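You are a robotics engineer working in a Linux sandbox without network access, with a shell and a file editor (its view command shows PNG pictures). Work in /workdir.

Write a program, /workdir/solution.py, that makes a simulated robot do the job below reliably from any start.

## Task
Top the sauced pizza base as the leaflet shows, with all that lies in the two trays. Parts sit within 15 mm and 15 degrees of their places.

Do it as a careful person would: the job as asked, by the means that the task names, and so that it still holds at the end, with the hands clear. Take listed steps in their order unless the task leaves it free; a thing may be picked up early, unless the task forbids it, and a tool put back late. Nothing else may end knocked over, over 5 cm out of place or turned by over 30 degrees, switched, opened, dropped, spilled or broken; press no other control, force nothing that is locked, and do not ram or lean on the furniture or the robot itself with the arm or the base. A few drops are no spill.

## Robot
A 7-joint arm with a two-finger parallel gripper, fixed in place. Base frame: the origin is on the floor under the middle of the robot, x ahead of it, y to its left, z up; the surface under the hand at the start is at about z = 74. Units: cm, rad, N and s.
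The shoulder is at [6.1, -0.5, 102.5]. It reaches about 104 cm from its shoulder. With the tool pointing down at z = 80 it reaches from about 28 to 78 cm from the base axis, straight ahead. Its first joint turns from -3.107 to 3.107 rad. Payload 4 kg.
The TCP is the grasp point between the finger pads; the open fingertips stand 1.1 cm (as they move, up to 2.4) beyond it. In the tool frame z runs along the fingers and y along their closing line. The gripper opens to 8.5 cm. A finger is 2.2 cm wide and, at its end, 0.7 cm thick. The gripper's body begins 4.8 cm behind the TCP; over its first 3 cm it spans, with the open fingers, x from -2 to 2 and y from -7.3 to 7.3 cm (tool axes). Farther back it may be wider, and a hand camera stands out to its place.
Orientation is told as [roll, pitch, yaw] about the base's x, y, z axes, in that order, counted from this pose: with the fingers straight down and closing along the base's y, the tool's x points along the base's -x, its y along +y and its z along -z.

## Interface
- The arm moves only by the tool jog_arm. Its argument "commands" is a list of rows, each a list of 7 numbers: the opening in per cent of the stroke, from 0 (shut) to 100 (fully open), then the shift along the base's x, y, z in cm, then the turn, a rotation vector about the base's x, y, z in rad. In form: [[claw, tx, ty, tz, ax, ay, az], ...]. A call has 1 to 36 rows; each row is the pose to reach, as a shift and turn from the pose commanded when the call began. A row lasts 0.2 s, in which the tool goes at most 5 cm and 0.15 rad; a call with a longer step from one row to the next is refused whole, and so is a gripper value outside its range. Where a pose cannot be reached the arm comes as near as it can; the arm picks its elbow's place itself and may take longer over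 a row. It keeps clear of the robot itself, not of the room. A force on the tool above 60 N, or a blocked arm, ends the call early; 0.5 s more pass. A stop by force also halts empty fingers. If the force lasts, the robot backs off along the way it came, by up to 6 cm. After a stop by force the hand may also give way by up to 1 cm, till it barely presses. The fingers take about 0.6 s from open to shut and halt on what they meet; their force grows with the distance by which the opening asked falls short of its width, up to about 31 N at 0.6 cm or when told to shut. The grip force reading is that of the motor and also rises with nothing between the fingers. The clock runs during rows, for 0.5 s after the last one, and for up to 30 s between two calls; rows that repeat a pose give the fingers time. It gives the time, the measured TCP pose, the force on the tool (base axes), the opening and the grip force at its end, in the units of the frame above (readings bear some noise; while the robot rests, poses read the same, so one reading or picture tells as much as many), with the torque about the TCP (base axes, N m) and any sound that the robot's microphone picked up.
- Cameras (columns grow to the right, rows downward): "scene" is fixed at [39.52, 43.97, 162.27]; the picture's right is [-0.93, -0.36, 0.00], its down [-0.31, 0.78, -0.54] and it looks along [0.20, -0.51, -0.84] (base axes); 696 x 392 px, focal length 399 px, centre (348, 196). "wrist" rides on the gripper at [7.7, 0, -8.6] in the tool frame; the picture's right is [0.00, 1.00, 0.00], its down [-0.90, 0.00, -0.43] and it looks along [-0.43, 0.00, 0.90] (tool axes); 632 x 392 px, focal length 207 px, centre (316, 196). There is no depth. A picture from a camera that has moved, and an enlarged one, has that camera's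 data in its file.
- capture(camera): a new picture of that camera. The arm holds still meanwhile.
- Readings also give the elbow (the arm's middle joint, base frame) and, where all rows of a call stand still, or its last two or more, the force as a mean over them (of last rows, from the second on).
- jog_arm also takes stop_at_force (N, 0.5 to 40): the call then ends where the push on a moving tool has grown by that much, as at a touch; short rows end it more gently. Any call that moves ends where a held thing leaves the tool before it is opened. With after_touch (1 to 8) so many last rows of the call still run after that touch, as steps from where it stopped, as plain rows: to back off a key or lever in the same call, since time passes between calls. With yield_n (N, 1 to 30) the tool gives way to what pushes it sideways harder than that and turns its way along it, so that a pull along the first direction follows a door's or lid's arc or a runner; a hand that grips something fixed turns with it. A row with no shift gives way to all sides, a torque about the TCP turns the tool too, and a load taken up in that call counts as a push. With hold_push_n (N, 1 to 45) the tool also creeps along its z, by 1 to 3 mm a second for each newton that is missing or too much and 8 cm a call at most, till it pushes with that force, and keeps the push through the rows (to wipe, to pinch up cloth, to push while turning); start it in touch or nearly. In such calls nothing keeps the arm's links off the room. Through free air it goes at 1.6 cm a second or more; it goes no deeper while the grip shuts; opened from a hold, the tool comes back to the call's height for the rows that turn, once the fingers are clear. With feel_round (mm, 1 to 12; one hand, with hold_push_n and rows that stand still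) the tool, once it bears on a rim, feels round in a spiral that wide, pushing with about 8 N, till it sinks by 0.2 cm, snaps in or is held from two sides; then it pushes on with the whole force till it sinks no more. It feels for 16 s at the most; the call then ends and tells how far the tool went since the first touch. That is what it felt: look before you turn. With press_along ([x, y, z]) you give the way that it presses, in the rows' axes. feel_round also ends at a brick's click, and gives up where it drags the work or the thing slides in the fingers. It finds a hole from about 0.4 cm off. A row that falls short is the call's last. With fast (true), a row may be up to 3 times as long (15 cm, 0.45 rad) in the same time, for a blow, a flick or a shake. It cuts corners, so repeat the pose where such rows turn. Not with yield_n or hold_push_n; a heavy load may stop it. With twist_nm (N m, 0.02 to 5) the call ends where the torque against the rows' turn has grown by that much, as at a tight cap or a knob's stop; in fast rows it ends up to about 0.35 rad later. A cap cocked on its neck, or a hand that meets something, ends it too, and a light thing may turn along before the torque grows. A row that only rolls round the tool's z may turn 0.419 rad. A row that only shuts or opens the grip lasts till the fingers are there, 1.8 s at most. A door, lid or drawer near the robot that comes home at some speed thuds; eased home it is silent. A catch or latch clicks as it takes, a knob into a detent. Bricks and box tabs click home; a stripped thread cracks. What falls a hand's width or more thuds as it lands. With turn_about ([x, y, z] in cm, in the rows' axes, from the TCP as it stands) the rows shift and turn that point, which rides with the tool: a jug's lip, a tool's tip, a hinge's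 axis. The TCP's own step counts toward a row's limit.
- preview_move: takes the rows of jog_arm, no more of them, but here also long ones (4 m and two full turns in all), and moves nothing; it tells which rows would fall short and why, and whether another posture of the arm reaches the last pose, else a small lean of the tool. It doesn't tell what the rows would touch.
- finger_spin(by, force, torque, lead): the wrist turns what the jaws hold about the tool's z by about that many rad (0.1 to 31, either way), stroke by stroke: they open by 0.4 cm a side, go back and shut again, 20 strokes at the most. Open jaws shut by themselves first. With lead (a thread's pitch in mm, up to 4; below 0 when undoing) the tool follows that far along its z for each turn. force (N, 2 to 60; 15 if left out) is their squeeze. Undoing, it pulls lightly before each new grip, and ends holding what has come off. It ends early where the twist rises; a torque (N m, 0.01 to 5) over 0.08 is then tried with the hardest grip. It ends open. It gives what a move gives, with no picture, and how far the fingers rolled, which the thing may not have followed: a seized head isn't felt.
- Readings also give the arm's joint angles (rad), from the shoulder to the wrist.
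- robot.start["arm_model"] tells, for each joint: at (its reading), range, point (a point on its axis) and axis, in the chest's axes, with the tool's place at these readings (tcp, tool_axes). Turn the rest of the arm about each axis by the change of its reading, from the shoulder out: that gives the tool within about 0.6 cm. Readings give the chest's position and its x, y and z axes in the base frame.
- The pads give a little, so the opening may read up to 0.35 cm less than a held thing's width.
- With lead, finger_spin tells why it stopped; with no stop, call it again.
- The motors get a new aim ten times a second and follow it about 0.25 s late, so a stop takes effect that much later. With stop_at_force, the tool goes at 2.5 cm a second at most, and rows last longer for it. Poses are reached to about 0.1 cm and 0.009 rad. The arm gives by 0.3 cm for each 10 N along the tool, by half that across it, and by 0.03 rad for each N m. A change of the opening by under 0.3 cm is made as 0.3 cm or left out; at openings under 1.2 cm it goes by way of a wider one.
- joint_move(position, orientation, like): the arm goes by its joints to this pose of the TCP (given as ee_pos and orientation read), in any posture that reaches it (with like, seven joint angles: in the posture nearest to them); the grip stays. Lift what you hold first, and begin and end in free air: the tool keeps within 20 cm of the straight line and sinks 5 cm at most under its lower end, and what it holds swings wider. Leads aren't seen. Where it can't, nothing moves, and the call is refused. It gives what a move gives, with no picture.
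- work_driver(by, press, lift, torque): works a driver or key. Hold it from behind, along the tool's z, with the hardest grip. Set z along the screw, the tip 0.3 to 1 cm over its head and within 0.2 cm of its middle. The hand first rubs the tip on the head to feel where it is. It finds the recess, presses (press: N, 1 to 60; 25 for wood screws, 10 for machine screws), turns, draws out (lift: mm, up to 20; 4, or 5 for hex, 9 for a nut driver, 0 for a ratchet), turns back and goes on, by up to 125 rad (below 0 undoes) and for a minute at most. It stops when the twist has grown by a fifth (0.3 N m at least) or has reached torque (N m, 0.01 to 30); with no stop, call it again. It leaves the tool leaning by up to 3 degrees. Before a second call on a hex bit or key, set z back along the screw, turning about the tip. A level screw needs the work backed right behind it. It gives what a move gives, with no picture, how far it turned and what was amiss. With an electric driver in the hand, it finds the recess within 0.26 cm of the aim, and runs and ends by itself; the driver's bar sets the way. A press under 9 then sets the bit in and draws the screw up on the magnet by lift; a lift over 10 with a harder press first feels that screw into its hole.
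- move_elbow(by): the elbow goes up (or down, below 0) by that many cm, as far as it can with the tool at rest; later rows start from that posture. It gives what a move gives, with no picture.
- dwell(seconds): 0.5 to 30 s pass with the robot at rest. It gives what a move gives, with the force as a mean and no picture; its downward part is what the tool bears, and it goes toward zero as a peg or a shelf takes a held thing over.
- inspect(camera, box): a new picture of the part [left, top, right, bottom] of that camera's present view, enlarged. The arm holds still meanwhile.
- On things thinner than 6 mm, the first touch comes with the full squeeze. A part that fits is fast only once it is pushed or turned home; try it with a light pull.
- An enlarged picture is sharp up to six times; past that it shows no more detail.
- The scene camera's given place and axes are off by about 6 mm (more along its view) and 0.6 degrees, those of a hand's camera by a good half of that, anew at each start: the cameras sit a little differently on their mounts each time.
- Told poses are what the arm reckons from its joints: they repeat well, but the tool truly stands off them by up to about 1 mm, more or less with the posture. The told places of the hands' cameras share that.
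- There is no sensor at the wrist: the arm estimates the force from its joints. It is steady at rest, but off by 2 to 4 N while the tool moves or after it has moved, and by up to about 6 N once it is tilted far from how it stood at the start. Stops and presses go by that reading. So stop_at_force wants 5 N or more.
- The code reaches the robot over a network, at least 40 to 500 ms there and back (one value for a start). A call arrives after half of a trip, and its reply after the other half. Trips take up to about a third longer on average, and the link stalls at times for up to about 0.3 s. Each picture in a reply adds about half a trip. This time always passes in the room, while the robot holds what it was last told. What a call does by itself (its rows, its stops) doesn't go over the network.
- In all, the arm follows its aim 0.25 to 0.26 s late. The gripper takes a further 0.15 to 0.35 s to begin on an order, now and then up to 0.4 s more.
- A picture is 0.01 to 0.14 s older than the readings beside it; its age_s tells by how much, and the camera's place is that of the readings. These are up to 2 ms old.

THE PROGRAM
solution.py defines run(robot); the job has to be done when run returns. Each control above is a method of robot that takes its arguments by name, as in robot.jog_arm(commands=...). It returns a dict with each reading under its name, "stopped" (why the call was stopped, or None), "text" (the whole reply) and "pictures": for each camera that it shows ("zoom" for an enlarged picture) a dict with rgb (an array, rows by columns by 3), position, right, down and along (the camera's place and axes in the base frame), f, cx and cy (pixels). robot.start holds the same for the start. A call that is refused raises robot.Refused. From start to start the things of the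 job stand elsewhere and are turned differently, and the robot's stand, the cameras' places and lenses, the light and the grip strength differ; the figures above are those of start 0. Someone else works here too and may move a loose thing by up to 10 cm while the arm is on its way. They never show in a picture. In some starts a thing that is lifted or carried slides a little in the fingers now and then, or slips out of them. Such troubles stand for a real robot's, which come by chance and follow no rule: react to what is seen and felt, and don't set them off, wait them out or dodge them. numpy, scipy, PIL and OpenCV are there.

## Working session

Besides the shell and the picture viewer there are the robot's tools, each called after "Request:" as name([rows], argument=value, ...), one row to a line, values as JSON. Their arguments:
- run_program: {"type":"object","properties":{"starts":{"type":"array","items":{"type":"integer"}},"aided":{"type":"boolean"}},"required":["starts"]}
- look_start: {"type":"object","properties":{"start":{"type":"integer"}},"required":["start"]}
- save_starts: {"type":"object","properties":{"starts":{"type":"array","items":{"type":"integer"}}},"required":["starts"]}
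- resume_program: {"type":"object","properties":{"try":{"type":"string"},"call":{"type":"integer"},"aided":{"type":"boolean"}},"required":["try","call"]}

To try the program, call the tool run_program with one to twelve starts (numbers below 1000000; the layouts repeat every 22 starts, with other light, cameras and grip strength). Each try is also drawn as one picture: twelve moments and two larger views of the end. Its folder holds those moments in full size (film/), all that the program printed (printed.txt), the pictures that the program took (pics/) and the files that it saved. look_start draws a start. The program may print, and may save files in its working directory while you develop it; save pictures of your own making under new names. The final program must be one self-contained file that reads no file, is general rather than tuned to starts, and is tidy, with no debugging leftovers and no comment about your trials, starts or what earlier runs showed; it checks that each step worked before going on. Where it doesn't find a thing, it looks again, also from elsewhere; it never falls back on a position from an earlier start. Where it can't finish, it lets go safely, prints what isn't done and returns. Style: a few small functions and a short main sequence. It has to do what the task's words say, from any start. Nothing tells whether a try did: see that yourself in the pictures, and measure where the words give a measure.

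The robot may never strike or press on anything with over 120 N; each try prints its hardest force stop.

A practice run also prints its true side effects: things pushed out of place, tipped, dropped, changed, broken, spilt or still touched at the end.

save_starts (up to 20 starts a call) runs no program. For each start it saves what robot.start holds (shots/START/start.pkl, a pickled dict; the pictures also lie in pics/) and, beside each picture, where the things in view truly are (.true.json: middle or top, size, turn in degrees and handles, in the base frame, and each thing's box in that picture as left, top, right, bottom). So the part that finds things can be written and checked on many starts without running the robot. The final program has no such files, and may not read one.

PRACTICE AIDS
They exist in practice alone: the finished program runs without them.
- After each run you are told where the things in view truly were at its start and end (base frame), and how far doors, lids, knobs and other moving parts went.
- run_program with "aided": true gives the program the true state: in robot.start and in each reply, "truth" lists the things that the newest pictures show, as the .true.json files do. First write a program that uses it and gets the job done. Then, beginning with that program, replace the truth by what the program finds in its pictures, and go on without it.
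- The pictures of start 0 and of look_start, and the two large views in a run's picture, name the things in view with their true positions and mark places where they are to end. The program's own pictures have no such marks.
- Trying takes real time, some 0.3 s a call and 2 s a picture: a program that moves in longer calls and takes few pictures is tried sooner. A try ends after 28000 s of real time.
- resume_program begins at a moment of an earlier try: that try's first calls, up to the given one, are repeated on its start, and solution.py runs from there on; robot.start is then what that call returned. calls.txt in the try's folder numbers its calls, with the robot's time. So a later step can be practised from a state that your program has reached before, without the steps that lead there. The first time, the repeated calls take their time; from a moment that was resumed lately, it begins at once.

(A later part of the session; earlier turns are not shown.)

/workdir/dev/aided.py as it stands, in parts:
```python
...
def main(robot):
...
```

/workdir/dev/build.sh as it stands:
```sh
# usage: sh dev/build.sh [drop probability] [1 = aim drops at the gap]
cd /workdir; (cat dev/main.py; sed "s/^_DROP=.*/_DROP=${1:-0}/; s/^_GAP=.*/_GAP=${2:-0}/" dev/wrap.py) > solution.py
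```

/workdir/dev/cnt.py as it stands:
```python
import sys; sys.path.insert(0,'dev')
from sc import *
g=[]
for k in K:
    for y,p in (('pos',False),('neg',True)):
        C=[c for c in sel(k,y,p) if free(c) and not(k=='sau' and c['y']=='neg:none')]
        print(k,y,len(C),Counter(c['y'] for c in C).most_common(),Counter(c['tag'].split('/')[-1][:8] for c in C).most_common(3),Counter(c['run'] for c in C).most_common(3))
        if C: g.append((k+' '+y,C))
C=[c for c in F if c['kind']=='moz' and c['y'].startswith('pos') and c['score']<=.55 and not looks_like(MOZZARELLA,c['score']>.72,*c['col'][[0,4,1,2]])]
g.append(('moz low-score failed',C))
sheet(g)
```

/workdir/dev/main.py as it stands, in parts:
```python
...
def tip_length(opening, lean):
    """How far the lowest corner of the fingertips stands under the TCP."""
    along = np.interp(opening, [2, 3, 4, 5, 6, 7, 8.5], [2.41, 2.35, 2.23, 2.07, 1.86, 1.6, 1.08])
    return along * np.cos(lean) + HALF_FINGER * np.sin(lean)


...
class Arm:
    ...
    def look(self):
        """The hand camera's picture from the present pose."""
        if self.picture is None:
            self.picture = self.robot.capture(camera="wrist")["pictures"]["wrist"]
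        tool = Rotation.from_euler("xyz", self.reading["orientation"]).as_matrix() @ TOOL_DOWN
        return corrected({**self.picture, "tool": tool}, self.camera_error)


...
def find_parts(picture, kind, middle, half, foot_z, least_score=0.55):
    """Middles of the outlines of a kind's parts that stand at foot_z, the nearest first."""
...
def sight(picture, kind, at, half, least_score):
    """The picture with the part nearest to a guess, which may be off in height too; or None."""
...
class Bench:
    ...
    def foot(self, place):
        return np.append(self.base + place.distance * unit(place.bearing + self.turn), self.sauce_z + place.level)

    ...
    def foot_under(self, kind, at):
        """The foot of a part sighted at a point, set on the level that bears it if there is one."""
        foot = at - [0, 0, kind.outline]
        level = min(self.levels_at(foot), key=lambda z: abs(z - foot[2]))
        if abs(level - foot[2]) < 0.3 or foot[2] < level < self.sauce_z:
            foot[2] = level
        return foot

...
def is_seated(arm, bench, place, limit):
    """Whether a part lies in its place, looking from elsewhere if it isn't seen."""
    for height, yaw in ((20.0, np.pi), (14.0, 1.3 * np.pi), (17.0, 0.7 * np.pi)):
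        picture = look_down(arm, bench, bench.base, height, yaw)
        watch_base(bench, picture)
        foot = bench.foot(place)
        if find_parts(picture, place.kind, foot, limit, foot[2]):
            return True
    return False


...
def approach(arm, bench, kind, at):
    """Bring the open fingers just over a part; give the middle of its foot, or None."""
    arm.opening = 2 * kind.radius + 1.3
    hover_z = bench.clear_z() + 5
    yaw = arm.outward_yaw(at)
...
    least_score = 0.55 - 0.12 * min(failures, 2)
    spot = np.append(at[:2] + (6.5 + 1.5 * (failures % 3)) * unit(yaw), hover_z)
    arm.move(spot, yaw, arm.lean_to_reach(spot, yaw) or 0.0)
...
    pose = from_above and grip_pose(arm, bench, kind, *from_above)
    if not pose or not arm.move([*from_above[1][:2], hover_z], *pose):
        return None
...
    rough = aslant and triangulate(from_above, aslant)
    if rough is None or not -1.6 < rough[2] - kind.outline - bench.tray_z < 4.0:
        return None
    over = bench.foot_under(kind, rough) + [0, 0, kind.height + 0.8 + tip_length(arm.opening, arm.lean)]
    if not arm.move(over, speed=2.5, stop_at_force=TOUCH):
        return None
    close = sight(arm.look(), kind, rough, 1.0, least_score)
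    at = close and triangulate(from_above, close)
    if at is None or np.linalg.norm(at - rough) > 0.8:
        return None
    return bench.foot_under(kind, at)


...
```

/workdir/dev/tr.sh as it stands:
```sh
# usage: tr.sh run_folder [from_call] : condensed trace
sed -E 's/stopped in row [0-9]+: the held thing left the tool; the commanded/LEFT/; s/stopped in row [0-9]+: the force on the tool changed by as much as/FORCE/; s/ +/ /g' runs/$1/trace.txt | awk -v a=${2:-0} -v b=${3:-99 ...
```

```bash
cd /workdir; python - <<'EOF'
p='dev/main.py'; s=open(p).read()
def rep(a,b,n=1):
    global s
    assert s.count(a)==n,(a,s.count(a)); s=s.replace(a,b)
rep('''    over = bench.foot_under(kind, rough) + [0, 0, kind.height + 0.8 + tip_length(arm.opening, arm.lean)]
''','''    rough = bench.foot_under(kind, rough)
    over = rough + [0, 0, kind.height + 0.8 + tip_length(arm.opening, arm.lean)]
''')
rep("sight(arm.look(), kind, rough, 1.0, least_score)","sight(arm.look(), kind, rough + [0, 0, kind.outline], 1.0, least_score)")
rep('''    if at is None or np.linalg.norm(at - rough) > 0.8:
        return None
    return bench.foot_under(kind, at)
''','''    foot = None if at is None else bench.foot_under(kind, at)
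    return foot if foot is not None and np.linalg.norm(foot - rough) < 0.9 else None
''')
rep("least_score = 0.55 - 0.12 * min(failures, 2)","least_score = 0.5 - 0.1 * min(failures, 2)")
rep("find_parts(picture, place.kind, foot, limit, foot[2])","find_parts(picture, place.kind, foot, limit, foot[2], least_score=0.48)")
open(p,'w').write(s)
EOF
sh dev/build.sh 0; sed -n '/^def approach/,/^def grip(/p' dev/main.py; cat > dev/chk.py <<'EOF'
# usage: chk.py run_prefix : what stands out in the traces
import sys,glob,re
for f in sorted(glob.glob('runs/%s_*/trace.txt'%sys.argv[1])):
    T=open(f).read().split('\n'); n=lambda p:sum(bool(re.search(p,l)) for l in T)
    print(f[5:-10],'empty',n('EMPTY'),'none',n('-> None'),'unseated',n('is_seated.*False'),'hard',[l.split()[1:] for l in T if 'HARD' in l],'force',n('force on the tool')-1,'reach',n('REACH'),'notfound',n('NONE'))
EOF
```

```text
def approach(arm, bench, kind, at):
    """Bring the open fingers just over a part; give the middle of its foot, or None."""
    arm.opening = 2 * kind.radius + 1.3
    hover_z = bench.clear_z() + 5
    yaw = arm.outward_yaw(at)
    failures = len(bench.failed_yaws(kind, at))
    least_score = 0.5 - 0.1 * min(failures, 2)
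    spot = np.append(at[:2] + (6.5 + 1.5 * (failures % 3)) * unit(yaw), hover_z)
    arm.move(spot, yaw, arm.lean_to_reach(spot, yaw) or 0.0)
    from_above = sight(arm.look(), kind, at, 3.0, least_score)
    pose = from_above and grip_pose(arm, bench, kind, *from_above)
    if not pose or not arm.move([*from_above[1][:2], hover_z], *pose):
        return None
    aslant = sight(arm.look(), kind, from_above[1], 2.2, least_score)
    rough = aslant and triangulate(from_above, aslant)
    if rough is None or not -1.6 < rough[2] - kind.outline - bench.tray_z < 4.0:
        return None
    rough = bench.foot_under(kind, rough)
    over = rough + [0, 0, kind.height + 0.8 + tip_length(arm.opening, arm.lean)]
    if not arm.move(over, speed=2.5, stop_at_force=TOUCH):
        return None
    close = sight(arm.look(), kind, rough + [0, 0, kind.outline], 1.0, least_score)
    at = close and triangulate(from_above, close)
    foot = None if at is None else bench.foot_under(kind, at)
    return foot if foot is not None and np.linalg.norm(foot - rough) < 0.9 else None


def grip(arm, kind, width):
```

Request:
run_program(starts=[25,33,34,35,36,37,38,39,40,41], aided=true)

```text
start 25: the program ran to its end; ended at 979 s after 605 calls; force stops 0; side effects: none; picture: runs/033_start25/film.png
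truly, at the start (base frame, cm): thick tomato slice middle [49.6, 38.2, 76.3], turned -90.0 degrees; thick tomato slice middle [49.6, 46.8, 76.3], turned -67.0 degrees; thick tomato slice middle [58.0, 38.2, 76.3], turned -44.0 degrees; thick tomato slice middle [58.0, 46.8, 76.3], turned -21.0 degrees; thick tomato slice middle [66.4, 38.2, 76.3], turned 2.0 degrees; mozzarella slice middle [50.0, -4.1, 76.4], turned -90.0 degrees; mozzarella slice middle [50.0, -10.5, 76.4], turned -90.0 degrees; mozzarella slice middle [50.0, -16.9, 76.4], turned -90.0 degrees; mozzarella slice middle [58.0, -4.1, 76.4], turned -90.0 degrees; mozzarella slice middle [58.0, -10.5, 76.4], turned -90.0 degrees; sausage ball middle [58.0, -16.9, 77.1], turned -90.0 degrees; sausage ball middle [66.0, -4.1, 77.1], turned -20.0 degrees; sausage ball middle [66.0, -10.5, 77.1], turned 50.0 degrees; sausage ball middle [66.0, -16.9, 77.1], turned 120.0 degrees; olive half middle [66.4, 46.8, 76.4], turned -90.0 degrees; topping tray middle [58.0, 42.5, 76.0], turned -90.0 degrees
truly, at the end (base frame, cm): thick tomato slice middle [58.2, 23.3, 77.0], turned -95.0 degrees; thick tomato slice middle [65.3, 16.1, 77.0], turned -150.0 degrees; thick tomato slice middle [58.2, 9.0, 77.0], turned -36.0 degrees; thick tomato slice middle [50.9, 16.0, 77.0], turned -106.0 degrees; thick tomato slice middle [58.1, 16.1, 77.0], turned 9.0 degrees; mozzarella slice middle [58.2, 16.3, 78.1], turned 10.0 degrees; mozzarella slice middle [65.4, 16.1, 78.1], turned -78.0 degrees; mozzarella slice middle [58.1, 8.9, 78.1], turned -138.0 degrees; mozzarella slice middle [58.2, 23.2, 78.1], turned -121.0 degrees; mozzarella slice middle [51.0, 16.2, 78.1], turned -80.0 degrees; sausage ball middle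 [63.9, 10.6, 77.8], turned 18.0 degrees; sausage ball middle [63.8, 21.7, 77.8], turned -99.0 degrees; sausage ball middle [52.4, 21.6, 77.8], turned 79.0 degrees; sausage ball middle [52.6, 10.4, 77.8], turned 119.0 degrees; olive half middle [58.1, 16.1, 79.3], turned -159.0 degrees; sauced pizza base middle [58.0, 16.0, 76.5], turned -90.0 degrees
The pizza is topped.

start 33: the program ran to its end; ended at 852 s after 506 calls; force stops 0; side effects: none; picture: runs/033_start33/film.png
truly, at the start (base frame, cm): thick tomato slice middle [49.6, 28.2, 76.3], turned -90.0 degrees; thick tomato slice middle [49.6, 36.8, 76.3], turned -67.0 degrees; thick tomato slice middle [58.0, 28.2, 76.3], turned -44.0 degrees; thick tomato slice middle [58.0, 36.8, 76.3], turned -21.0 degrees; thick tomato slice middle [66.4, 28.2, 76.3], turned 2.0 degrees; mozzarella slice middle [50.0, -14.1, 76.4], turned -90.0 degrees; mozzarella slice middle [50.0, -20.5, 76.4], turned -90.0 degrees; mozzarella slice middle [50.0, -26.9, 76.4], turned -90.0 degrees; mozzarella slice middle [58.0, -14.1, 76.4], turned -90.0 degrees; mozzarella slice middle [58.0, -20.5, 76.4], turned -90.0 degrees; sausage ball middle [58.0, -26.9, 77.1], turned -90.0 degrees; sausage ball middle [66.0, -14.1, 77.1], turned -20.0 degrees; sausage ball middle [66.0, -20.5, 77.1], turned 50.0 degrees; sausage ball middle [66.0, -26.9, 77.1], turned 120.0 degrees; olive half middle [66.4, 36.8, 76.4], turned -90.0 degrees; sauced pizza base middle [58.0, 6.0, 76.5], turned -90.0 degrees
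truly, at the end (base frame, cm): thick tomato slice middle [50.8, 6.1, 77.0], turned -134.0 degrees; thick tomato slice middle [58.1, 13.3, 77.0], turned -23.0 degrees; thick tomato slice middle [58.0, -1.0, 77.0], turned -17.0 degrees; thick tomato slice middle [65.3, 6.0, 77.0], turned -56.0 degrees; thick tomato slice middle [58.1, 6.1, 77.0], turned 12.0 degrees; mozzarella slice middle [58.1, 6.1, 78.1], turned 7.0 degrees; mozzarella slice middle [65.4, 6.0, 78.1], turned -66.0 degrees; mozzarella slice middle [58.0, -1.3, 78.1], turned -144.0 degrees; mozzarella slice middle [58.1, 13.1, 78.1], turned -125.0 degrees; mozzarella slice middle [50.9, 6.0, 78.1], turned -69.0 degrees; sausage ball middle [63.7, 0.5, 77.8], turned -11.0 degrees; sausage ball middle [63.8, 11.6, 77.8], turned -101.0 degrees; sausage ball middle [52.5, 11.8, 77.8], turned 113.0 degrees; sausage ball middle [52.5, 0.3, 77.8], turned 117.0 degrees; olive half middle [58.0, 6.0, 79.3], turned -160.0 degrees; sauced pizza base middle [58.0, 6.0, 76.5], turned -90.0 degrees
The pizza is topped.

start 34: the program ran to its end; ended at 742 s after 466 calls; force stops 0; side effects: none; picture: runs/033_start34/film.png
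truly, at the start (base frame, cm): thick tomato slice middle [49.6, 33.2, 76.3], turned -90.0 degrees; thick tomato slice middle [49.6, 41.8, 76.3], turned -67.0 degrees; thick tomato slice middle [58.0, 33.2, 76.3], turned -44.0 degrees; thick tomato slice middle [58.0, 41.8, 76.3], turned -21.0 degrees; thick tomato slice middle [66.4, 33.2, 76.3], turned 2.0 degrees; mozzarella slice middle [50.0, -9.1, 76.4], turned -90.0 degrees; mozzarella slice middle [50.0, -15.5, 76.4], turned -90.0 degrees; mozzarella slice middle [50.0, -21.9, 76.4], turned -90.0 degrees; mozzarella slice middle [58.0, -9.1, 76.4], turned -90.0 degrees; mozzarella slice middle [58.0, -15.5, 76.4], turned -90.0 degrees; sausage ball middle [58.0, -21.9, 77.1], turned -90.0 degrees; sausage ball middle [66.0, -9.1, 77.1], turned -20.0 degrees; sausage ball middle [66.0, -15.5, 77.1], turned 50.0 degrees; sausage ball middle [66.0, -21.9, 77.1], turned 120.0 degrees; olive half middle [66.4, 41.8, 76.4], turned -90.0 degrees; topping tray middle [58.0, 37.5, 76.0], turned -90.0 degrees
truly, at the end (base frame, cm): thick tomato slice middle [50.9, 11.0, 77.0], turned -127.0 degrees; thick tomato slice middle [58.1, 18.2, 77.0], turned -51.0 degrees; thick tomato slice middle [58.0, 4.3, 77.0], turned -11.0 degrees; thick tomato slice middle [65.3, 11.2, 77.0], turned -115.0 degrees; thick tomato slice middle [58.1, 11.1, 77.0], turned -17.0 degrees; mozzarella slice middle [58.0, 11.0, 78.1], turned -108.0 degrees; mozzarella slice middle [65.4, 11.2, 78.1], turned -71.0 degrees; mozzarella slice middle [58.2, 3.8, 78.1], turned -143.0 degrees; mozzarella slice middle [58.1, 18.2, 78.1], turned -49.0 degrees; mozzarella slice middle [51.0, 11.0, 78.1], turned -74.0 degrees; sausage ball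 middle [52.7, 5.4, 77.8], turned -111.0 degrees; sausage ball middle [63.7, 16.9, 77.8], turned -105.0 degrees; sausage ball middle [52.5, 16.7, 77.8], turned 80.0 degrees; sausage ball middle [63.9, 5.6, 77.8], turned -152.0 degrees; olive half middle [58.1, 11.1, 79.3], turned -146.0 degrees; sauced pizza base middle [58.0, 11.0, 76.5], turned -90.0 degrees
The pizza is topped.

start 35: the program ran to its end; ended at 737 s after 473 calls; force stops 0; side effects: none; picture: runs/033_start35/film.png
truly, at the start (base frame, cm): thick tomato slice middle [49.6, 33.2, 76.3], turned -90.0 degrees; thick tomato slice middle [49.6, 41.8, 76.3], turned -67.0 degrees; thick tomato slice middle [58.0, 33.2, 76.3], turned -44.0 degrees; thick tomato slice middle [58.0, 41.8, 76.3], turned -21.0 degrees; thick tomato slice middle [66.4, 33.2, 76.3], turned 2.0 degrees; mozzarella slice middle [50.0, -9.1, 76.4], turned -90.0 degrees; mozzarella slice middle [50.0, -15.5, 76.4], turned -90.0 degrees; mozzarella slice middle [50.0, -21.9, 76.4], turned -90.0 degrees; mozzarella slice middle [58.0, -9.1, 76.4], turned -90.0 degrees; mozzarella slice middle [58.0, -15.5, 76.4], turned -90.0 degrees; sausage ball middle [58.0, -21.9, 77.1], turned -90.0 degrees; sausage ball middle [66.0, -9.1, 77.1], turned -20.0 degrees; sausage ball middle [66.0, -15.5, 77.1], turned 50.0 degrees; sausage ball middle [66.0, -21.9, 77.1], turned 120.0 degrees; olive half middle [66.4, 41.8, 76.4], turned -90.0 degrees; sauced pizza base middle [58.0, 11.0, 76.5], turned -90.0 degrees
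truly, at the end (base frame, cm): thick tomato slice middle [51.0, 11.0, 77.0], turned -133.0 degrees; thick tomato slice middle [58.1, 18.1, 77.0], turned -41.0 degrees; thick tomato slice middle [58.1, 3.6, 77.0], turned -7.0 degrees; thick tomato slice middle [65.2, 11.0, 77.0], turned -115.0 degrees; thick tomato slice middle [58.2, 11.0, 77.0], turned 8.0 degrees; mozzarella slice middle [58.2, 11.1, 78.1], turned -109.0 degrees; mozzarella slice middle [65.4, 11.0, 78.1], turned -72.0 degrees; mozzarella slice middle [58.1, 3.8, 78.1], turned -144.0 degrees; mozzarella slice middle [58.2, 18.3, 78.1], turned -56.0 degrees; mozzarella slice middle [50.9, 11.0, 78.1], turned -77.0 degrees; sausage ball middle [52.7, 5.3, 77.8], turned -108.0 degrees; sausage ball middle [63.8, 16.7, 77.8], turned -101.0 degrees; sausage ball middle [52.5, 16.7, 77.8], turned 84.0 degrees; sausage ball middle [63.9, 5.5, 77.8], turned -152.0 degrees; olive half middle [58.2, 11.0, 79.3], turned -152.0 degrees; sauced pizza base middle [58.0, 11.0, 76.5], turned -90.0 degrees
The pizza is topped.

start 36: the program ran to its end; ended at 982 s after 505 calls; force stops 0; side effects: none; picture: runs/033_start36/film.png
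truly, at the start (base frame, cm): thick tomato slice middle [54.6, 33.2, 76.3], turned -90.0 degrees; thick tomato slice middle [54.6, 41.8, 76.3], turned -67.0 degrees; thick tomato slice middle [63.0, 33.2, 76.3], turned -44.0 degrees; thick tomato slice middle [63.0, 41.8, 76.3], turned -21.0 degrees; thick tomato slice middle [71.4, 33.2, 76.3], turned 2.0 degrees; mozzarella slice middle [55.0, -9.1, 76.4], turned -90.0 degrees; mozzarella slice middle [55.0, -15.5, 76.4], turned -90.0 degrees; mozzarella slice middle [55.0, -21.9, 76.4], turned -90.0 degrees; mozzarella slice middle [63.0, -9.1, 76.4], turned -90.0 degrees; mozzarella slice middle [63.0, -15.5, 76.4], turned -90.0 degrees; sausage ball middle [63.0, -21.9, 77.1], turned -90.0 degrees; sausage ball middle [71.0, -9.1, 77.1], turned -20.0 degrees; sausage ball middle [71.0, -15.5, 77.1], turned 50.0 degrees; sausage ball middle [71.0, -21.9, 77.1], turned 120.0 degrees; olive half middle [71.4, 41.8, 76.4], turned -90.0 degrees
truly, at the end (base frame, cm): thick tomato slice middle [55.9, 10.9, 77.0], turned -130.0 degrees; thick tomato slice middle [63.2, 18.2, 77.0], turned -33.0 degrees; thick tomato slice middle [63.3, 3.9, 77.0], turned -6.0 degrees; thick tomato slice middle [70.4, 10.9, 77.0], turned -93.0 degrees; thick tomato slice middle [63.2, 11.0, 77.0], turned 10.0 degrees; mozzarella slice middle [63.2, 10.9, 78.1], turned -109.0 degrees; mozzarella slice middle [70.2, 10.8, 78.1], turned -73.0 degrees; mozzarella slice middle [63.1, 3.7, 78.1], turned -147.0 degrees; mozzarella slice middle [63.2, 18.1, 78.1], turned -46.0 degrees; mozzarella slice middle [55.8, 10.8, 78.1], turned -120.0 degrees; sausage ball middle [57.6, 5.2, 77.8], turned -79.0 degrees; sausage ball middle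 [68.9, 16.5, 77.8], turned -101.0 degrees; sausage ball middle [57.5, 16.6, 77.8], turned 83.0 degrees; sausage ball middle [68.8, 5.2, 77.8], turned 164.0 degrees; olive half middle [63.2, 10.9, 79.3], turned -148.0 degrees; sauced pizza base middle [63.0, 11.0, 76.5], turned -90.0 degrees
The pizza is topped.

start 37: the program ran to its end; ended at 778 s after 502 calls; force stops 0; side effects: none; picture: runs/033_start37/film.png
truly, at the start (base frame, cm): thick tomato slice middle [49.6, 33.2, 76.3], turned -90.0 degrees; thick tomato slice middle [49.6, 41.8, 76.3], turned -67.0 degrees; thick tomato slice middle [58.0, 33.2, 76.3], turned -44.0 degrees; thick tomato slice middle [58.0, 41.8, 76.3], turned -21.0 degrees; thick tomato slice middle [66.4, 33.2, 76.3], turned 2.0 degrees; mozzarella slice middle [50.0, -9.1, 76.4], turned -90.0 degrees; mozzarella slice middle [50.0, -15.5, 76.4], turned -90.0 degrees; mozzarella slice middle [50.0, -21.9, 76.4], turned -90.0 degrees; mozzarella slice middle [58.0, -9.1, 76.4], turned -90.0 degrees; mozzarella slice middle [58.0, -15.5, 76.4], turned -90.0 degrees; sausage ball middle [58.0, -21.9, 77.1], turned -90.0 degrees; sausage ball middle [66.0, -9.1, 77.1], turned -20.0 degrees; sausage ball middle [66.0, -15.5, 77.1], turned 50.0 degrees; sausage ball middle [66.0, -21.9, 77.1], turned 120.0 degrees; olive half middle [66.4, 41.8, 76.4], turned -90.0 degrees; sauced pizza base middle [58.0, 11.0, 76.5], turned -90.0 degrees
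truly, at the end (base frame, cm): thick tomato slice middle [50.9, 11.1, 77.0], turned -127.0 degrees; thick tomato slice middle [58.2, 18.2, 77.0], turned -27.0 degrees; thick tomato slice middle [57.9, 4.4, 77.0], turned 13.0 degrees; thick tomato slice middle [65.3, 11.0, 77.0], turned -100.0 degrees; thick tomato slice middle [58.1, 10.9, 77.0], turned -22.0 degrees; mozzarella slice middle [58.2, 11.1, 78.1], turned 1.0 degrees; mozzarella slice middle [65.4, 10.9, 78.1], turned -65.0 degrees; mozzarella slice middle [58.2, 3.8, 78.1], turned -143.0 degrees; mozzarella slice middle [58.3, 18.2, 78.1], turned -55.0 degrees; mozzarella slice middle [51.0, 11.0, 78.1], turned -74.0 degrees; sausage ball middle [52.6, 5.4, 77.8], turned -101.0 degrees; sausage ball middle [63.8, 16.7, 77.8], turned -100.0 degrees; sausage ball middle [52.5, 16.7, 77.8], turned 60.0 degrees; sausage ball middle [63.9, 5.4, 77.8], turned -152.0 degrees; olive half middle [58.1, 11.0, 79.3], turned -156.0 degrees; sauced pizza base middle [58.0, 11.0, 76.5], turned -90.0 degrees
The pizza is topped.

start 38: the program ran to its end; ended at 736 s after 481 calls; force stops 0; side effects: none; picture: runs/033_start38/film.png
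truly, at the start (base frame, cm): thick tomato slice middle [49.6, 23.2, 76.3], turned -90.0 degrees; thick tomato slice middle [49.6, 31.8, 76.3], turned -67.0 degrees; thick tomato slice middle [58.0, 23.2, 76.3], turned -44.0 degrees; thick tomato slice middle [58.0, 31.8, 76.3], turned -21.0 degrees; thick tomato slice middle [66.4, 23.2, 76.3], turned 2.0 degrees; mozzarella slice middle [50.0, -19.1, 76.4], turned -90.0 degrees; mozzarella slice middle [50.0, -25.5, 76.4], turned -90.0 degrees; mozzarella slice middle [50.0, -31.9, 76.4], turned -90.0 degrees; mozzarella slice middle [58.0, -19.1, 76.4], turned -90.0 degrees; mozzarella slice middle [58.0, -25.5, 76.4], turned -90.0 degrees; sausage ball middle [58.0, -31.9, 77.1], turned -90.0 degrees; sausage ball middle [66.0, -19.1, 77.1], turned -20.0 degrees; sausage ball middle [66.0, -25.5, 77.1], turned 50.0 degrees; sausage ball middle [66.0, -31.9, 77.1], turned 120.0 degrees; olive half middle [66.4, 31.8, 76.4], turned -90.0 degrees; sauced pizza base middle [58.0, 1.0, 76.5], turned -90.0 degrees
truly, at the end (base frame, cm): thick tomato slice middle [50.9, 1.0, 77.0], turned -133.0 degrees; thick tomato slice middle [58.2, 8.1, 77.0], turned -38.0 degrees; thick tomato slice middle [58.0, -6.1, 77.0], turned -9.0 degrees; thick tomato slice middle [65.3, 1.0, 77.0], turned -102.0 degrees; thick tomato slice middle [58.1, 1.1, 77.0], turned 5.0 degrees; mozzarella slice middle [58.1, 1.0, 78.1], turned 7.0 degrees; mozzarella slice middle [65.4, 1.1, 78.1], turned -61.0 degrees; mozzarella slice middle [58.2, -6.2, 78.1], turned -145.0 degrees; mozzarella slice middle [58.2, 8.2, 78.1], turned -126.0 degrees; mozzarella slice middle [50.9, 1.0, 78.1], turned -64.0 degrees; sausage ball middle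 [52.5, -4.7, 77.8], turned -103.0 degrees; sausage ball middle [63.9, 6.7, 77.8], turned -112.0 degrees; sausage ball middle [52.5, 6.6, 77.8], turned 77.0 degrees; sausage ball middle [63.8, -4.6, 77.8], turned -156.0 degrees; olive half middle [58.2, 0.9, 79.3], turned -149.0 degrees; sauced pizza base middle [58.0, 1.0, 76.5], turned -90.0 degrees
The pizza is topped.

start 39: the program ran to its end; ended at 1057 s after 536 calls; force stops 0; side effects: none; picture: runs/033_start39/film.png
truly, at the start (base frame, cm): thick tomato slice middle [49.6, 28.2, 76.3], turned -90.0 degrees; thick tomato slice middle [49.6, 36.8, 76.3], turned -67.0 degrees; thick tomato slice middle [58.0, 28.2, 76.3], turned -44.0 degrees; thick tomato slice middle [58.0, 36.8, 76.3], turned -21.0 degrees; thick tomato slice middle [66.4, 28.2, 76.3], turned 2.0 degrees; mozzarella slice middle [50.0, -14.1, 76.4], turned -90.0 degrees; mozzarella slice middle [50.0, -20.5, 76.4], turned -90.0 degrees; mozzarella slice middle [50.0, -26.9, 76.4], turned -90.0 degrees; mozzarella slice middle [58.0, -14.1, 76.4], turned -90.0 degrees; mozzarella slice middle [58.0, -20.5, 76.4], turned -90.0 degrees; sausage ball middle [58.0, -26.9, 77.1], turned -90.0 degrees; sausage ball middle [66.0, -14.1, 77.1], turned -20.0 degrees; sausage ball middle [66.0, -20.5, 77.1], turned 50.0 degrees; sausage ball middle [66.0, -26.9, 77.1], turned 120.0 degrees; olive half middle [66.4, 36.8, 76.4], turned -90.0 degrees; topping tray middle [58.0, -20.5, 76.0], turned -90.0 degrees
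truly, at the end (base frame, cm): thick tomato slice middle [51.0, 6.1, 77.0], turned -134.0 degrees; thick tomato slice middle [58.3, 13.3, 77.0], turned -43.0 degrees; thick tomato slice middle [58.2, -1.2, 77.0], turned -27.0 degrees; thick tomato slice middle [65.4, 6.2, 77.0], turned -77.0 degrees; thick tomato slice middle [58.2, 6.1, 77.0], turned 12.0 degrees; mozzarella slice middle [58.2, 6.1, 78.1], turned -98.0 degrees; mozzarella slice middle [65.5, 6.2, 78.1], turned -65.0 degrees; mozzarella slice middle [58.3, -1.1, 78.1], turned -144.0 degrees; mozzarella slice middle [58.3, 13.3, 78.1], turned -50.0 degrees; mozzarella slice middle [51.0, 6.3, 78.1], turned -118.0 degrees; sausage ball middle [52.6, 0.6, 77.8], turned -171.0 degrees; sausage ball middle [63.8, 11.9, 77.8], turned -117.0 degrees; sausage ball middle [52.6, 11.8, 77.8], turned 49.0 degrees; sausage ball middle [63.8, 0.5, 77.8], turned 160.0 degrees; olive half middle [58.2, 6.2, 79.3], turned -153.0 degrees; sauced pizza base middle [58.0, 6.0, 76.5], turned -90.0 degrees
The pizza is topped.

start 40: the program ran to its end; ended at 884 s after 486 calls; force stops 0; side effects: none; picture: runs/033_start40/film.png
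truly, at the start (base frame, cm): thick tomato slice middle [54.6, 23.2, 76.3], turned -90.0 degrees; thick tomato slice middle [54.6, 31.8, 76.3], turned -67.0 degrees; thick tomato slice middle [63.0, 23.2, 76.3], turned -44.0 degrees; thick tomato slice middle [63.0, 31.8, 76.3], turned -21.0 degrees; thick tomato slice middle [71.4, 23.2, 76.3], turned 2.0 degrees; mozzarella slice middle [55.0, -19.1, 76.4], turned -90.0 degrees; mozzarella slice middle [55.0, -25.5, 76.4], turned -90.0 degrees; mozzarella slice middle [55.0, -31.9, 76.4], turned -90.0 degrees; mozzarella slice middle [63.0, -19.1, 76.4], turned -90.0 degrees; mozzarella slice middle [63.0, -25.5, 76.4], turned -90.0 degrees; sausage ball middle [63.0, -31.9, 77.1], turned -90.0 degrees; sausage ball middle [71.0, -19.1, 77.1], turned -20.0 degrees; sausage ball middle [71.0, -25.5, 77.1], turned 50.0 degrees; sausage ball middle [71.0, -31.9, 77.1], turned 120.0 degrees; olive half middle [71.4, 31.8, 76.4], turned -90.0 degrees; topping tray middle [63.0, -25.5, 76.0], turned -90.0 degrees
truly, at the end (base frame, cm): thick tomato slice middle [55.8, 1.0, 77.0], turned -132.0 degrees; thick tomato slice middle [63.0, 8.3, 77.0], turned -41.0 degrees; thick tomato slice middle [63.0, -6.3, 77.0], turned -7.0 degrees; thick tomato slice middle [70.2, 1.1, 77.0], turned -96.0 degrees; thick tomato slice middle [63.1, 1.1, 77.0], turned 7.0 degrees; mozzarella slice middle [63.1, 1.1, 78.1], turned 5.0 degrees; mozzarella slice middle [70.4, 1.1, 78.1], turned -63.0 degrees; mozzarella slice middle [63.1, -6.3, 78.1], turned -143.0 degrees; mozzarella slice middle [63.1, 8.2, 78.1], turned -127.0 degrees; mozzarella slice middle [56.0, 1.1, 78.1], turned -66.0 degrees; sausage ball middle [57.5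, -4.6, 77.8], turned -100.0 degrees; sausage ball middle [68.7, 6.7, 77.8], turned -119.0 degrees; sausage ball middle [57.6, 6.8, 77.8], turned 116.0 degrees; sausage ball middle [68.8, -4.4, 77.8], turned -150.0 degrees; olive half middle [63.2, 1.1, 79.3], turned -89.0 degrees; sauced pizza base middle [63.0, 1.0, 76.5], turned -90.0 degrees
The pizza is topped.

start 41: the program ran to its end; ended at 738 s after 480 calls; force stops 0; side effects: none; picture: runs/033_start41/film.png
truly, at the start (base frame, cm): thick tomato slice middle [54.6, 23.2, 76.3], turned -90.0 degrees; thick tomato slice middle [54.6, 31.8, 76.3], turned -67.0 degrees; thick tomato slice middle [63.0, 23.2, 76.3], turned -44.0 degrees; thick tomato slice middle [63.0, 31.8, 76.3], turned -21.0 degrees; thick tomato slice middle [71.4, 23.2, 76.3], turned 2.0 degrees; mozzarella slice middle [55.0, -19.1, 76.4], turned -90.0 degrees; mozzarella slice middle [55.0, -25.5, 76.4], turned -90.0 degrees; mozzarella slice middle [55.0, -31.9, 76.4], turned -90.0 degrees; mozzarella slice middle [63.0, -19.1, 76.4], turned -90.0 degrees; mozzarella slice middle [63.0, -25.5, 76.4], turned -90.0 degrees; sausage ball middle [63.0, -31.9, 77.1], turned -90.0 degrees; sausage ball middle [71.0, -19.1, 77.1], turned -20.0 degrees; sausage ball middle [71.0, -25.5, 77.1], turned 50.0 degrees; sausage ball middle [71.0, -31.9, 77.1], turned 120.0 degrees; olive half middle [71.4, 31.8, 76.4], turned -90.0 degrees; sauced pizza base middle [63.0, 1.0, 76.5], turned -90.0 degrees
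truly, at the end (base frame, cm): thick tomato slice middle [56.0, 0.9, 77.0], turned -131.0 degrees; thick tomato slice middle [63.1, 8.1, 77.0], turned -40.0 degrees; thick tomato slice middle [63.0, -6.4, 77.0], turned -16.0 degrees; thick tomato slice middle [70.4, 0.8, 77.0], turned -70.0 degrees; thick tomato slice middle [63.2, 0.9, 77.0], turned 8.0 degrees; mozzarella slice middle [63.2, 0.9, 78.1], turned 12.0 degrees; mozzarella slice middle [70.4, 0.8, 78.1], turned -62.0 degrees; mozzarella slice middle [63.1, -6.3, 78.1], turned -136.0 degrees; mozzarella slice middle [63.2, 8.2, 78.1], turned -126.0 degrees; mozzarella slice middle [55.9, 0.9, 78.1], turned -65.0 degrees; sausage ball middle [57.6, -4.7, 77.8], turned -110.0 degrees; sausage ball middle [68.8, 6.6, 77.8], turned -99.0 degrees; sausage ball middle [57.5, 6.5, 77.8], turned 82.0 degrees; sausage ball middle [68.8, -4.8, 77.8], turned -153.0 degrees; olive half middle [63.3, 0.9, 79.3], turned -146.0 degrees; sauced pizza base middle [63.0, 1.0, 76.5], turned -90.0 degrees
The pizza is topped.
```

```bash
cd /workdir; cp dev/main.py dev/main_v5.py; cp dev/main.py solution.py; python dev/chk.py 033; for s in 25 39; do echo == $s; sh dev/tr.sh 033_start$s | grep -B2 -A1 "EMPTY\|False\|None" | head -44; done
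```

```text
033_start25 empty 3 none 1 unseated 0 hard [] force 0 reach 0 notfound 0
033_start33 empty 0 none 0 unseated 0 hard [] force 0 reach 0 notfound 0
033_start34 empty 0 none 0 unseated 0 hard [] force 0 reach 0 notfound 0
033_start35 empty 0 none 1 unseated 0 hard [] force 0 reach 0 notfound 0
033_start36 empty 1 none 1 unseated 0 hard [] force 1 reach 0 notfound 0
033_start37 empty 1 none 0 unseated 0 hard [] force 0 reach 0 notfound 0
033_start38 empty 0 none 0 unseated 0 hard [] force 0 reach 0 notfound 0
033_start39 empty 1 none 0 unseated 1 hard [] force 0 reach 0 notfound 0
033_start40 empty 0 none 1 unseated 0 hard [] force 0 reach 0 notfound 0
033_start41 empty 0 none 0 unseated 0 hard [] force 0 reach 0 notfound 0
== 25
approach#77 tom [49.67 38.27 76.88] -> [49.56 38.27 75.88] yaw 222 lean 0 true [ 0.04 -0.07 -0.08] tilt 0
grip#82 True tom ask 4.95 w 5.01 F [0.6, 1.3, 0.6] z 78.15
holds#84 EMPTY looked 4.95 [1.3, 0.6, 0.0] true [-0.06 0.03 -3.58] tilt 0
approach#94 tom [49.6 38.34 76.88] -> [49.51 38.31 75.88] yaw 247 lean 0 true [-0.01 -0.01 -0.08] tilt 0
grip#99 True tom ask 4.93 w 5.01 F [1.4, 1.1, 1.1] z 78.17
holds#103 EMPTY looked 4.95 [0.1, 0.0, 0.0] true [-0.01 -0.11 -3.58] tilt 0
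approach#113 tom [58.01 46.85 76.88] -> None yaw 248 lean 2 true [ 3.09 -7.75 -1.08] tilt 0
approach#123 tom [61.07 39.15 76.88] -> [61.05 39.13 75.88] yaw 266 lean 0 true [ 0.05 -0.03 -0.08] tilt 0
--
grip#204 True tom ask 4.89 w 4.92 F [0.9, 0.7, 0.8] z 78.17
 stop#205 LEFT [49.43, 38.28, 81.72] w 4.89 0.1 F [-0.6, -0.3, -1.0]
holds#208 EMPTY looked 4.89 [0.1, 0.0, 0.1] true [ 0.57 -0.88 -3.59] tilt 0
approach#238 tom [50.11 37.42 76.88] -> [50.05 37.41 75.88] yaw 276 lean 0 true [-0.05 -0.01 -0.08] tilt 0
== 39
approach#31 tom [58.07 28.23 76.84] -> [58. 28.22 75.84] yaw 244 lean 0 true [ 0. -0.02 -0.04] tilt 0
grip#38 True tom ask 4.93 w 4.97 F [1.0, 0.6, 0.5] z 78.15
is_seated#54 False tom base [58.21 6.04] true [-1.03 -0.04 -0.04] tilt 0 t=130
approach#62 tom [57.31 -1.16 77.54] -> [57.32 -1.19 76.54] yaw 99 lean 0 true [-0.12 -0.01 -0.04] tilt 0
--
approach#85 tom [66.44 28.14 76.84] -> [66.43 28.22 75.84] yaw 241 lean 0 true [-0.03 -0.02 -0.04] tilt 0
grip#90 True tom ask 4.95 w 5.01 F [0.9, 1.2, 1.0] z 78.17
holds#92 EMPTY looked 4.97 [1.2, 1.0, 0.0] true [-0.03 -0.02 -3.54] tilt 0
approach#102 tom [66.47 28.2 76.84] -> [66.4 28.24 75.84] yaw 216 lean 0 true [ 0. -0.04 -0.04] tilt 0
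```

```bash
cd /workdir; sh dev/tr.sh 033_start36 | grep -B2 -A2 "FORCE" | tail -6; sed -n '/^class Bench/,/^def find_bench/p;/^def feel_tray/,/^def approach/p' dev/main.py; awk 'length>120' dev/main.py; wc -l dev/main.py
```

```text
--
grip#415 True sau ask 2.96 w 3.00 F [0.8, 0.8, 1.0] z 78.79
is_seated#427 True sau base [63.16 10.93] true [-0. -0.06 -0.04] tilt 0 t=828
 stop#436 FORCE [63.01, -22.01, 84.52] w 4.29 0.2 F [1.4, 1.9, -0.7]
approach#436 sau [ 63. -21.88 77.49] -> None yaw 149 lean 0 true [-0. -0.02 -1.69] tilt 0
approach#449 sau [ 62.99 -21.89 77.49] -> [ 62.96 -21.96 75.84] yaw 124 lean 0 true [ 0.04 0.06 -0.04] tilt 0
class Bench:
    """What is known of the base, the trays and the places that are filled."""

    def __init__(self, middle):
        self.base = self.board = middle[:2]
        self.tray_z = middle[2] - SAUCE_OVER_TRAY
        self.turn = 0.0
        self.filled = []
        self.failed_grips = []

    @property
    def sauce_z(self):
        return self.tray_z + SAUCE_OVER_TRAY

    def foot(self, place):
        return np.append(self.base + place.distance * unit(place.bearing + self.turn), self.sauce_z + place.level)

    def to_rim(self, point):
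        """How far a point lies short of the trays' near rims."""
        return RIM_DISTANCE - abs((point[:2] - self.board) @ unit(self.turn + QUARTER))

    def levels_at(self, point):
        """The heights at which a part may lie flat round a point, the lowest first."""
        if gap(point, self.base) < BASE_RADIUS:
            return [self.sauce_z + step[0].level for step in (STEPS[0], STEPS[1], STEPS[3])]
        return [self.tray_z - TRAY_OVER_BOARD, self.tray_z] if self.to_rim(point) > 0 else [self.tray_z]

    def foot_under(self, kind, at):
        """The foot of a part sighted at a point, set on the level that bears it if there is one."""
        foot = at - [0, 0, kind.outline]
        level = min(self.levels_at(foot), key=lambda z: abs(z - foot[2]))
        if abs(level - foot[2]) < 0.3 or foot[2] < level < self.sauce_z:
            foot[2] = level
        return foot

    def wall_at(self, kind, point):
        """For a part between sauce and tray, the bearing that keeps off both crust and rim; else None."""
        x, y = point[:2] - self.base
        if np.hypot(x, y) < SAUCE_RADIUS or self.to_rim(point) < -0.8 * kind.radius:
            return None
        by_rim, by_crust = np.maximum(np.array([self.to_rim(point), np.hypot(x, y) - BASE_RADIUS]) - HALF_FINGER, 0.01)
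        tangent = (np.arctan2(y, x) - self.turn) % np.pi - QUARTER
        return self.turn + tangent * by_rim / (by_rim + by_crust)

    def beside(self, ahead, left):
        return self.board + ahead * unit(self.turn) + left * unit(self.turn + QUARTER)

    def on_board(self, point):
        return all(abs((point[:2] - self.board) @ unit(self.turn + i * QUARTER)) < BOARD_HALF[i] for i in (0, 1))

    def is_loose(self, kind, picture, at):
        """Whether a part that a picture shows is none of those that lie in their places."""
        feet = [self.foot(place) for place in self.filled if place.kind is kind]
        return all(gap(on_level(picture, project(picture, at), foot[2] + kind.outline), foot) > BELONGS
                   for foot in feet)

    def failed_yaws(self, kind, point):
        """The yaws at which the part round a point could not be taken."""
        return [yaw for other, at, yaw in self.failed_grips if other is kind and gap(at, point) < 1.5]

    def clear_z(self):
        """A height that clears the crust and every part that may be passed."""
        tops = [self.foot(place)[2] + place.kind.height for place in self.filled]
        return max([self.tray_z + SAUSAGE.height] + tops) + 0.9


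def look_down(arm, bench, point, height=22.0, yaw=np.pi):
    """A picture of the things round a point, from a height over the trays."""
    target = np.append(point[:2] + 4 * unit(yaw), bench.tray_z + height)
    if arm.position[2] < bench.clear_z() + 4:
        arm.move_z(bench.clear_z() + 5)
    if np.linalg.norm(target - arm.position) > 1.5 or abs(yaw - arm.yaw) > 0.05:
        arm.move(target, yaw, 0.0)
    if abs(arm.reading["joint angles"][2]) > 0.4 and yaw == np.pi and height > 20:
        arm.raise_elbow(arm.position)
    return arm.look()


def find_bench(arm):
def feel_tray(arm, bench):
    """Touch the tray on both sides of a slice, so that heights hold for the fingertips."""
    for _ in range(TRIES):
        part = find_loose(arm, bench, TOMATO)
        if part is None or approach(arm, bench, TOMATO, part) is None:
            continue
        tip = tip_length(arm.opening, arm.lean)
        arm.move_z(bench.tray_z + tip - 1.5, speed=0.8, stop_at_force=TOUCH)
        error = arm.position[2] - tip + 0.03 - bench.tray_z
        if arm.reading["stopped"] and abs(error) < 1.0:
            bench.tray_z += error
            arm.camera_error[2] -= error
            return
    raise Unfinished("the tray could not be felt")


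def watch_base(bench, picture, least_seen=0.6):
    """Bring the base's position up to date; tell whether it was seen."""
    sauce = find_sauce(picture, bench.base, 12, bench.sauce_z, least_seen)
    if sauce and (least_seen > 0.5 or gap(sauce[1], bench.base) > 1.0):
        bench.base = sauce[1][:2]
    return sauce is not None


def is_seated(arm, bench, place, limit):
    """Whether a part lies in its place, looking from elsewhere if it isn't seen."""
    for height, yaw in ((20.0, np.pi), (14.0, 1.3 * np.pi), (17.0, 0.7 * np.pi)):
        picture = look_down(arm, bench, bench.base, height, yaw)
        watch_base(bench, picture)
        foot = bench.foot(place)
        if find_parts(picture, place.kind, foot, limit, foot[2], least_score=0.48):
            return True
    return False


def find_loose(arm, bench, kind):
    """A part of a kind that is in no place yet, or None: near ones first, awkward ones last."""
    def failures(at):
        return len(bench.failed_yaws(kind, at))

    awkward = []
    views = [(0, 0, 20.0), (0, 24, 22.0), (0, -24, 22.0), (0, 0, 13.0), (-4, 26, 13.0),
             (-4, -26, 13.0), (4, 14, 15.0), (4, -14, 15.0), (-8, 0, 15.0), (4, 32, 15.0), (4, -32, 15.0)]
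    for ahead, left, height in views:
        spot = bench.beside(ahead, left)
        picture = look_down(arm, bench, spot, height)
        parts = [at for level in [bench.tray_z] + bench.levels_at(bench.base)
                 for at in find_parts(picture, kind, spot, 45 if level == bench.tray_z else 25, level)
                 if level in bench.levels_at(at) and bench.on_board(at) and bench.is_loose(kind, picture, at)]
        for at in sorted(parts, key=lambda at: gap(at, bench.base) + at[2]):
            if failures(at) < 2:
                return at
            awkward.append(at)
    return min(awkward, key=failures, default=None)


# ---------------------------------------------------------------- picking and placing

def grip_pose(arm, bench, kind, picture, at):
    """The yaw and lean, within reach, at which the fingers find bare ground or close along a wall."""
    image, points, seen = top_view(picture, at, 6, at[2] - kind.outline + 0.4)
    clutter = np.abs(edges(image, seen)) ** 2
    offset = points[..., :2] - at[:2]
    wall = bench.wall_at(kind, at)
    choices = []
    for swing in np.radians(np.arange(-90, 91, 5)):
        yaw = arm.outward_yaw(at) + swing
        lean = arm.lean_to_reach(at + [0, 0, 8], yaw)
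        if lean is not None:
            across, along = np.abs(offset @ unit(yaw)), np.abs(offset @ unit(yaw + QUARTER))
            under = (across < 1.4) & (along > kind.radius + 0.5) & (along < arm.opening / 2 + 1.1)
            repeats = sum(abs(np.sin(yaw - other)) < 0.4 for other in bench.failed_yaws(kind, at))
            askew = 0.0 if wall is None else abs(np.cos(yaw - wall))
            cost = clutter[under].mean() + 0.04 * abs(swing) + 0.5 * lean + 0.2 * repeats + 1.5 * askew
            choices.append((cost, yaw, lean))
    return min(choices)[1:] if choices else None


def approach(arm, bench, kind, at):
644 dev/main.py
```

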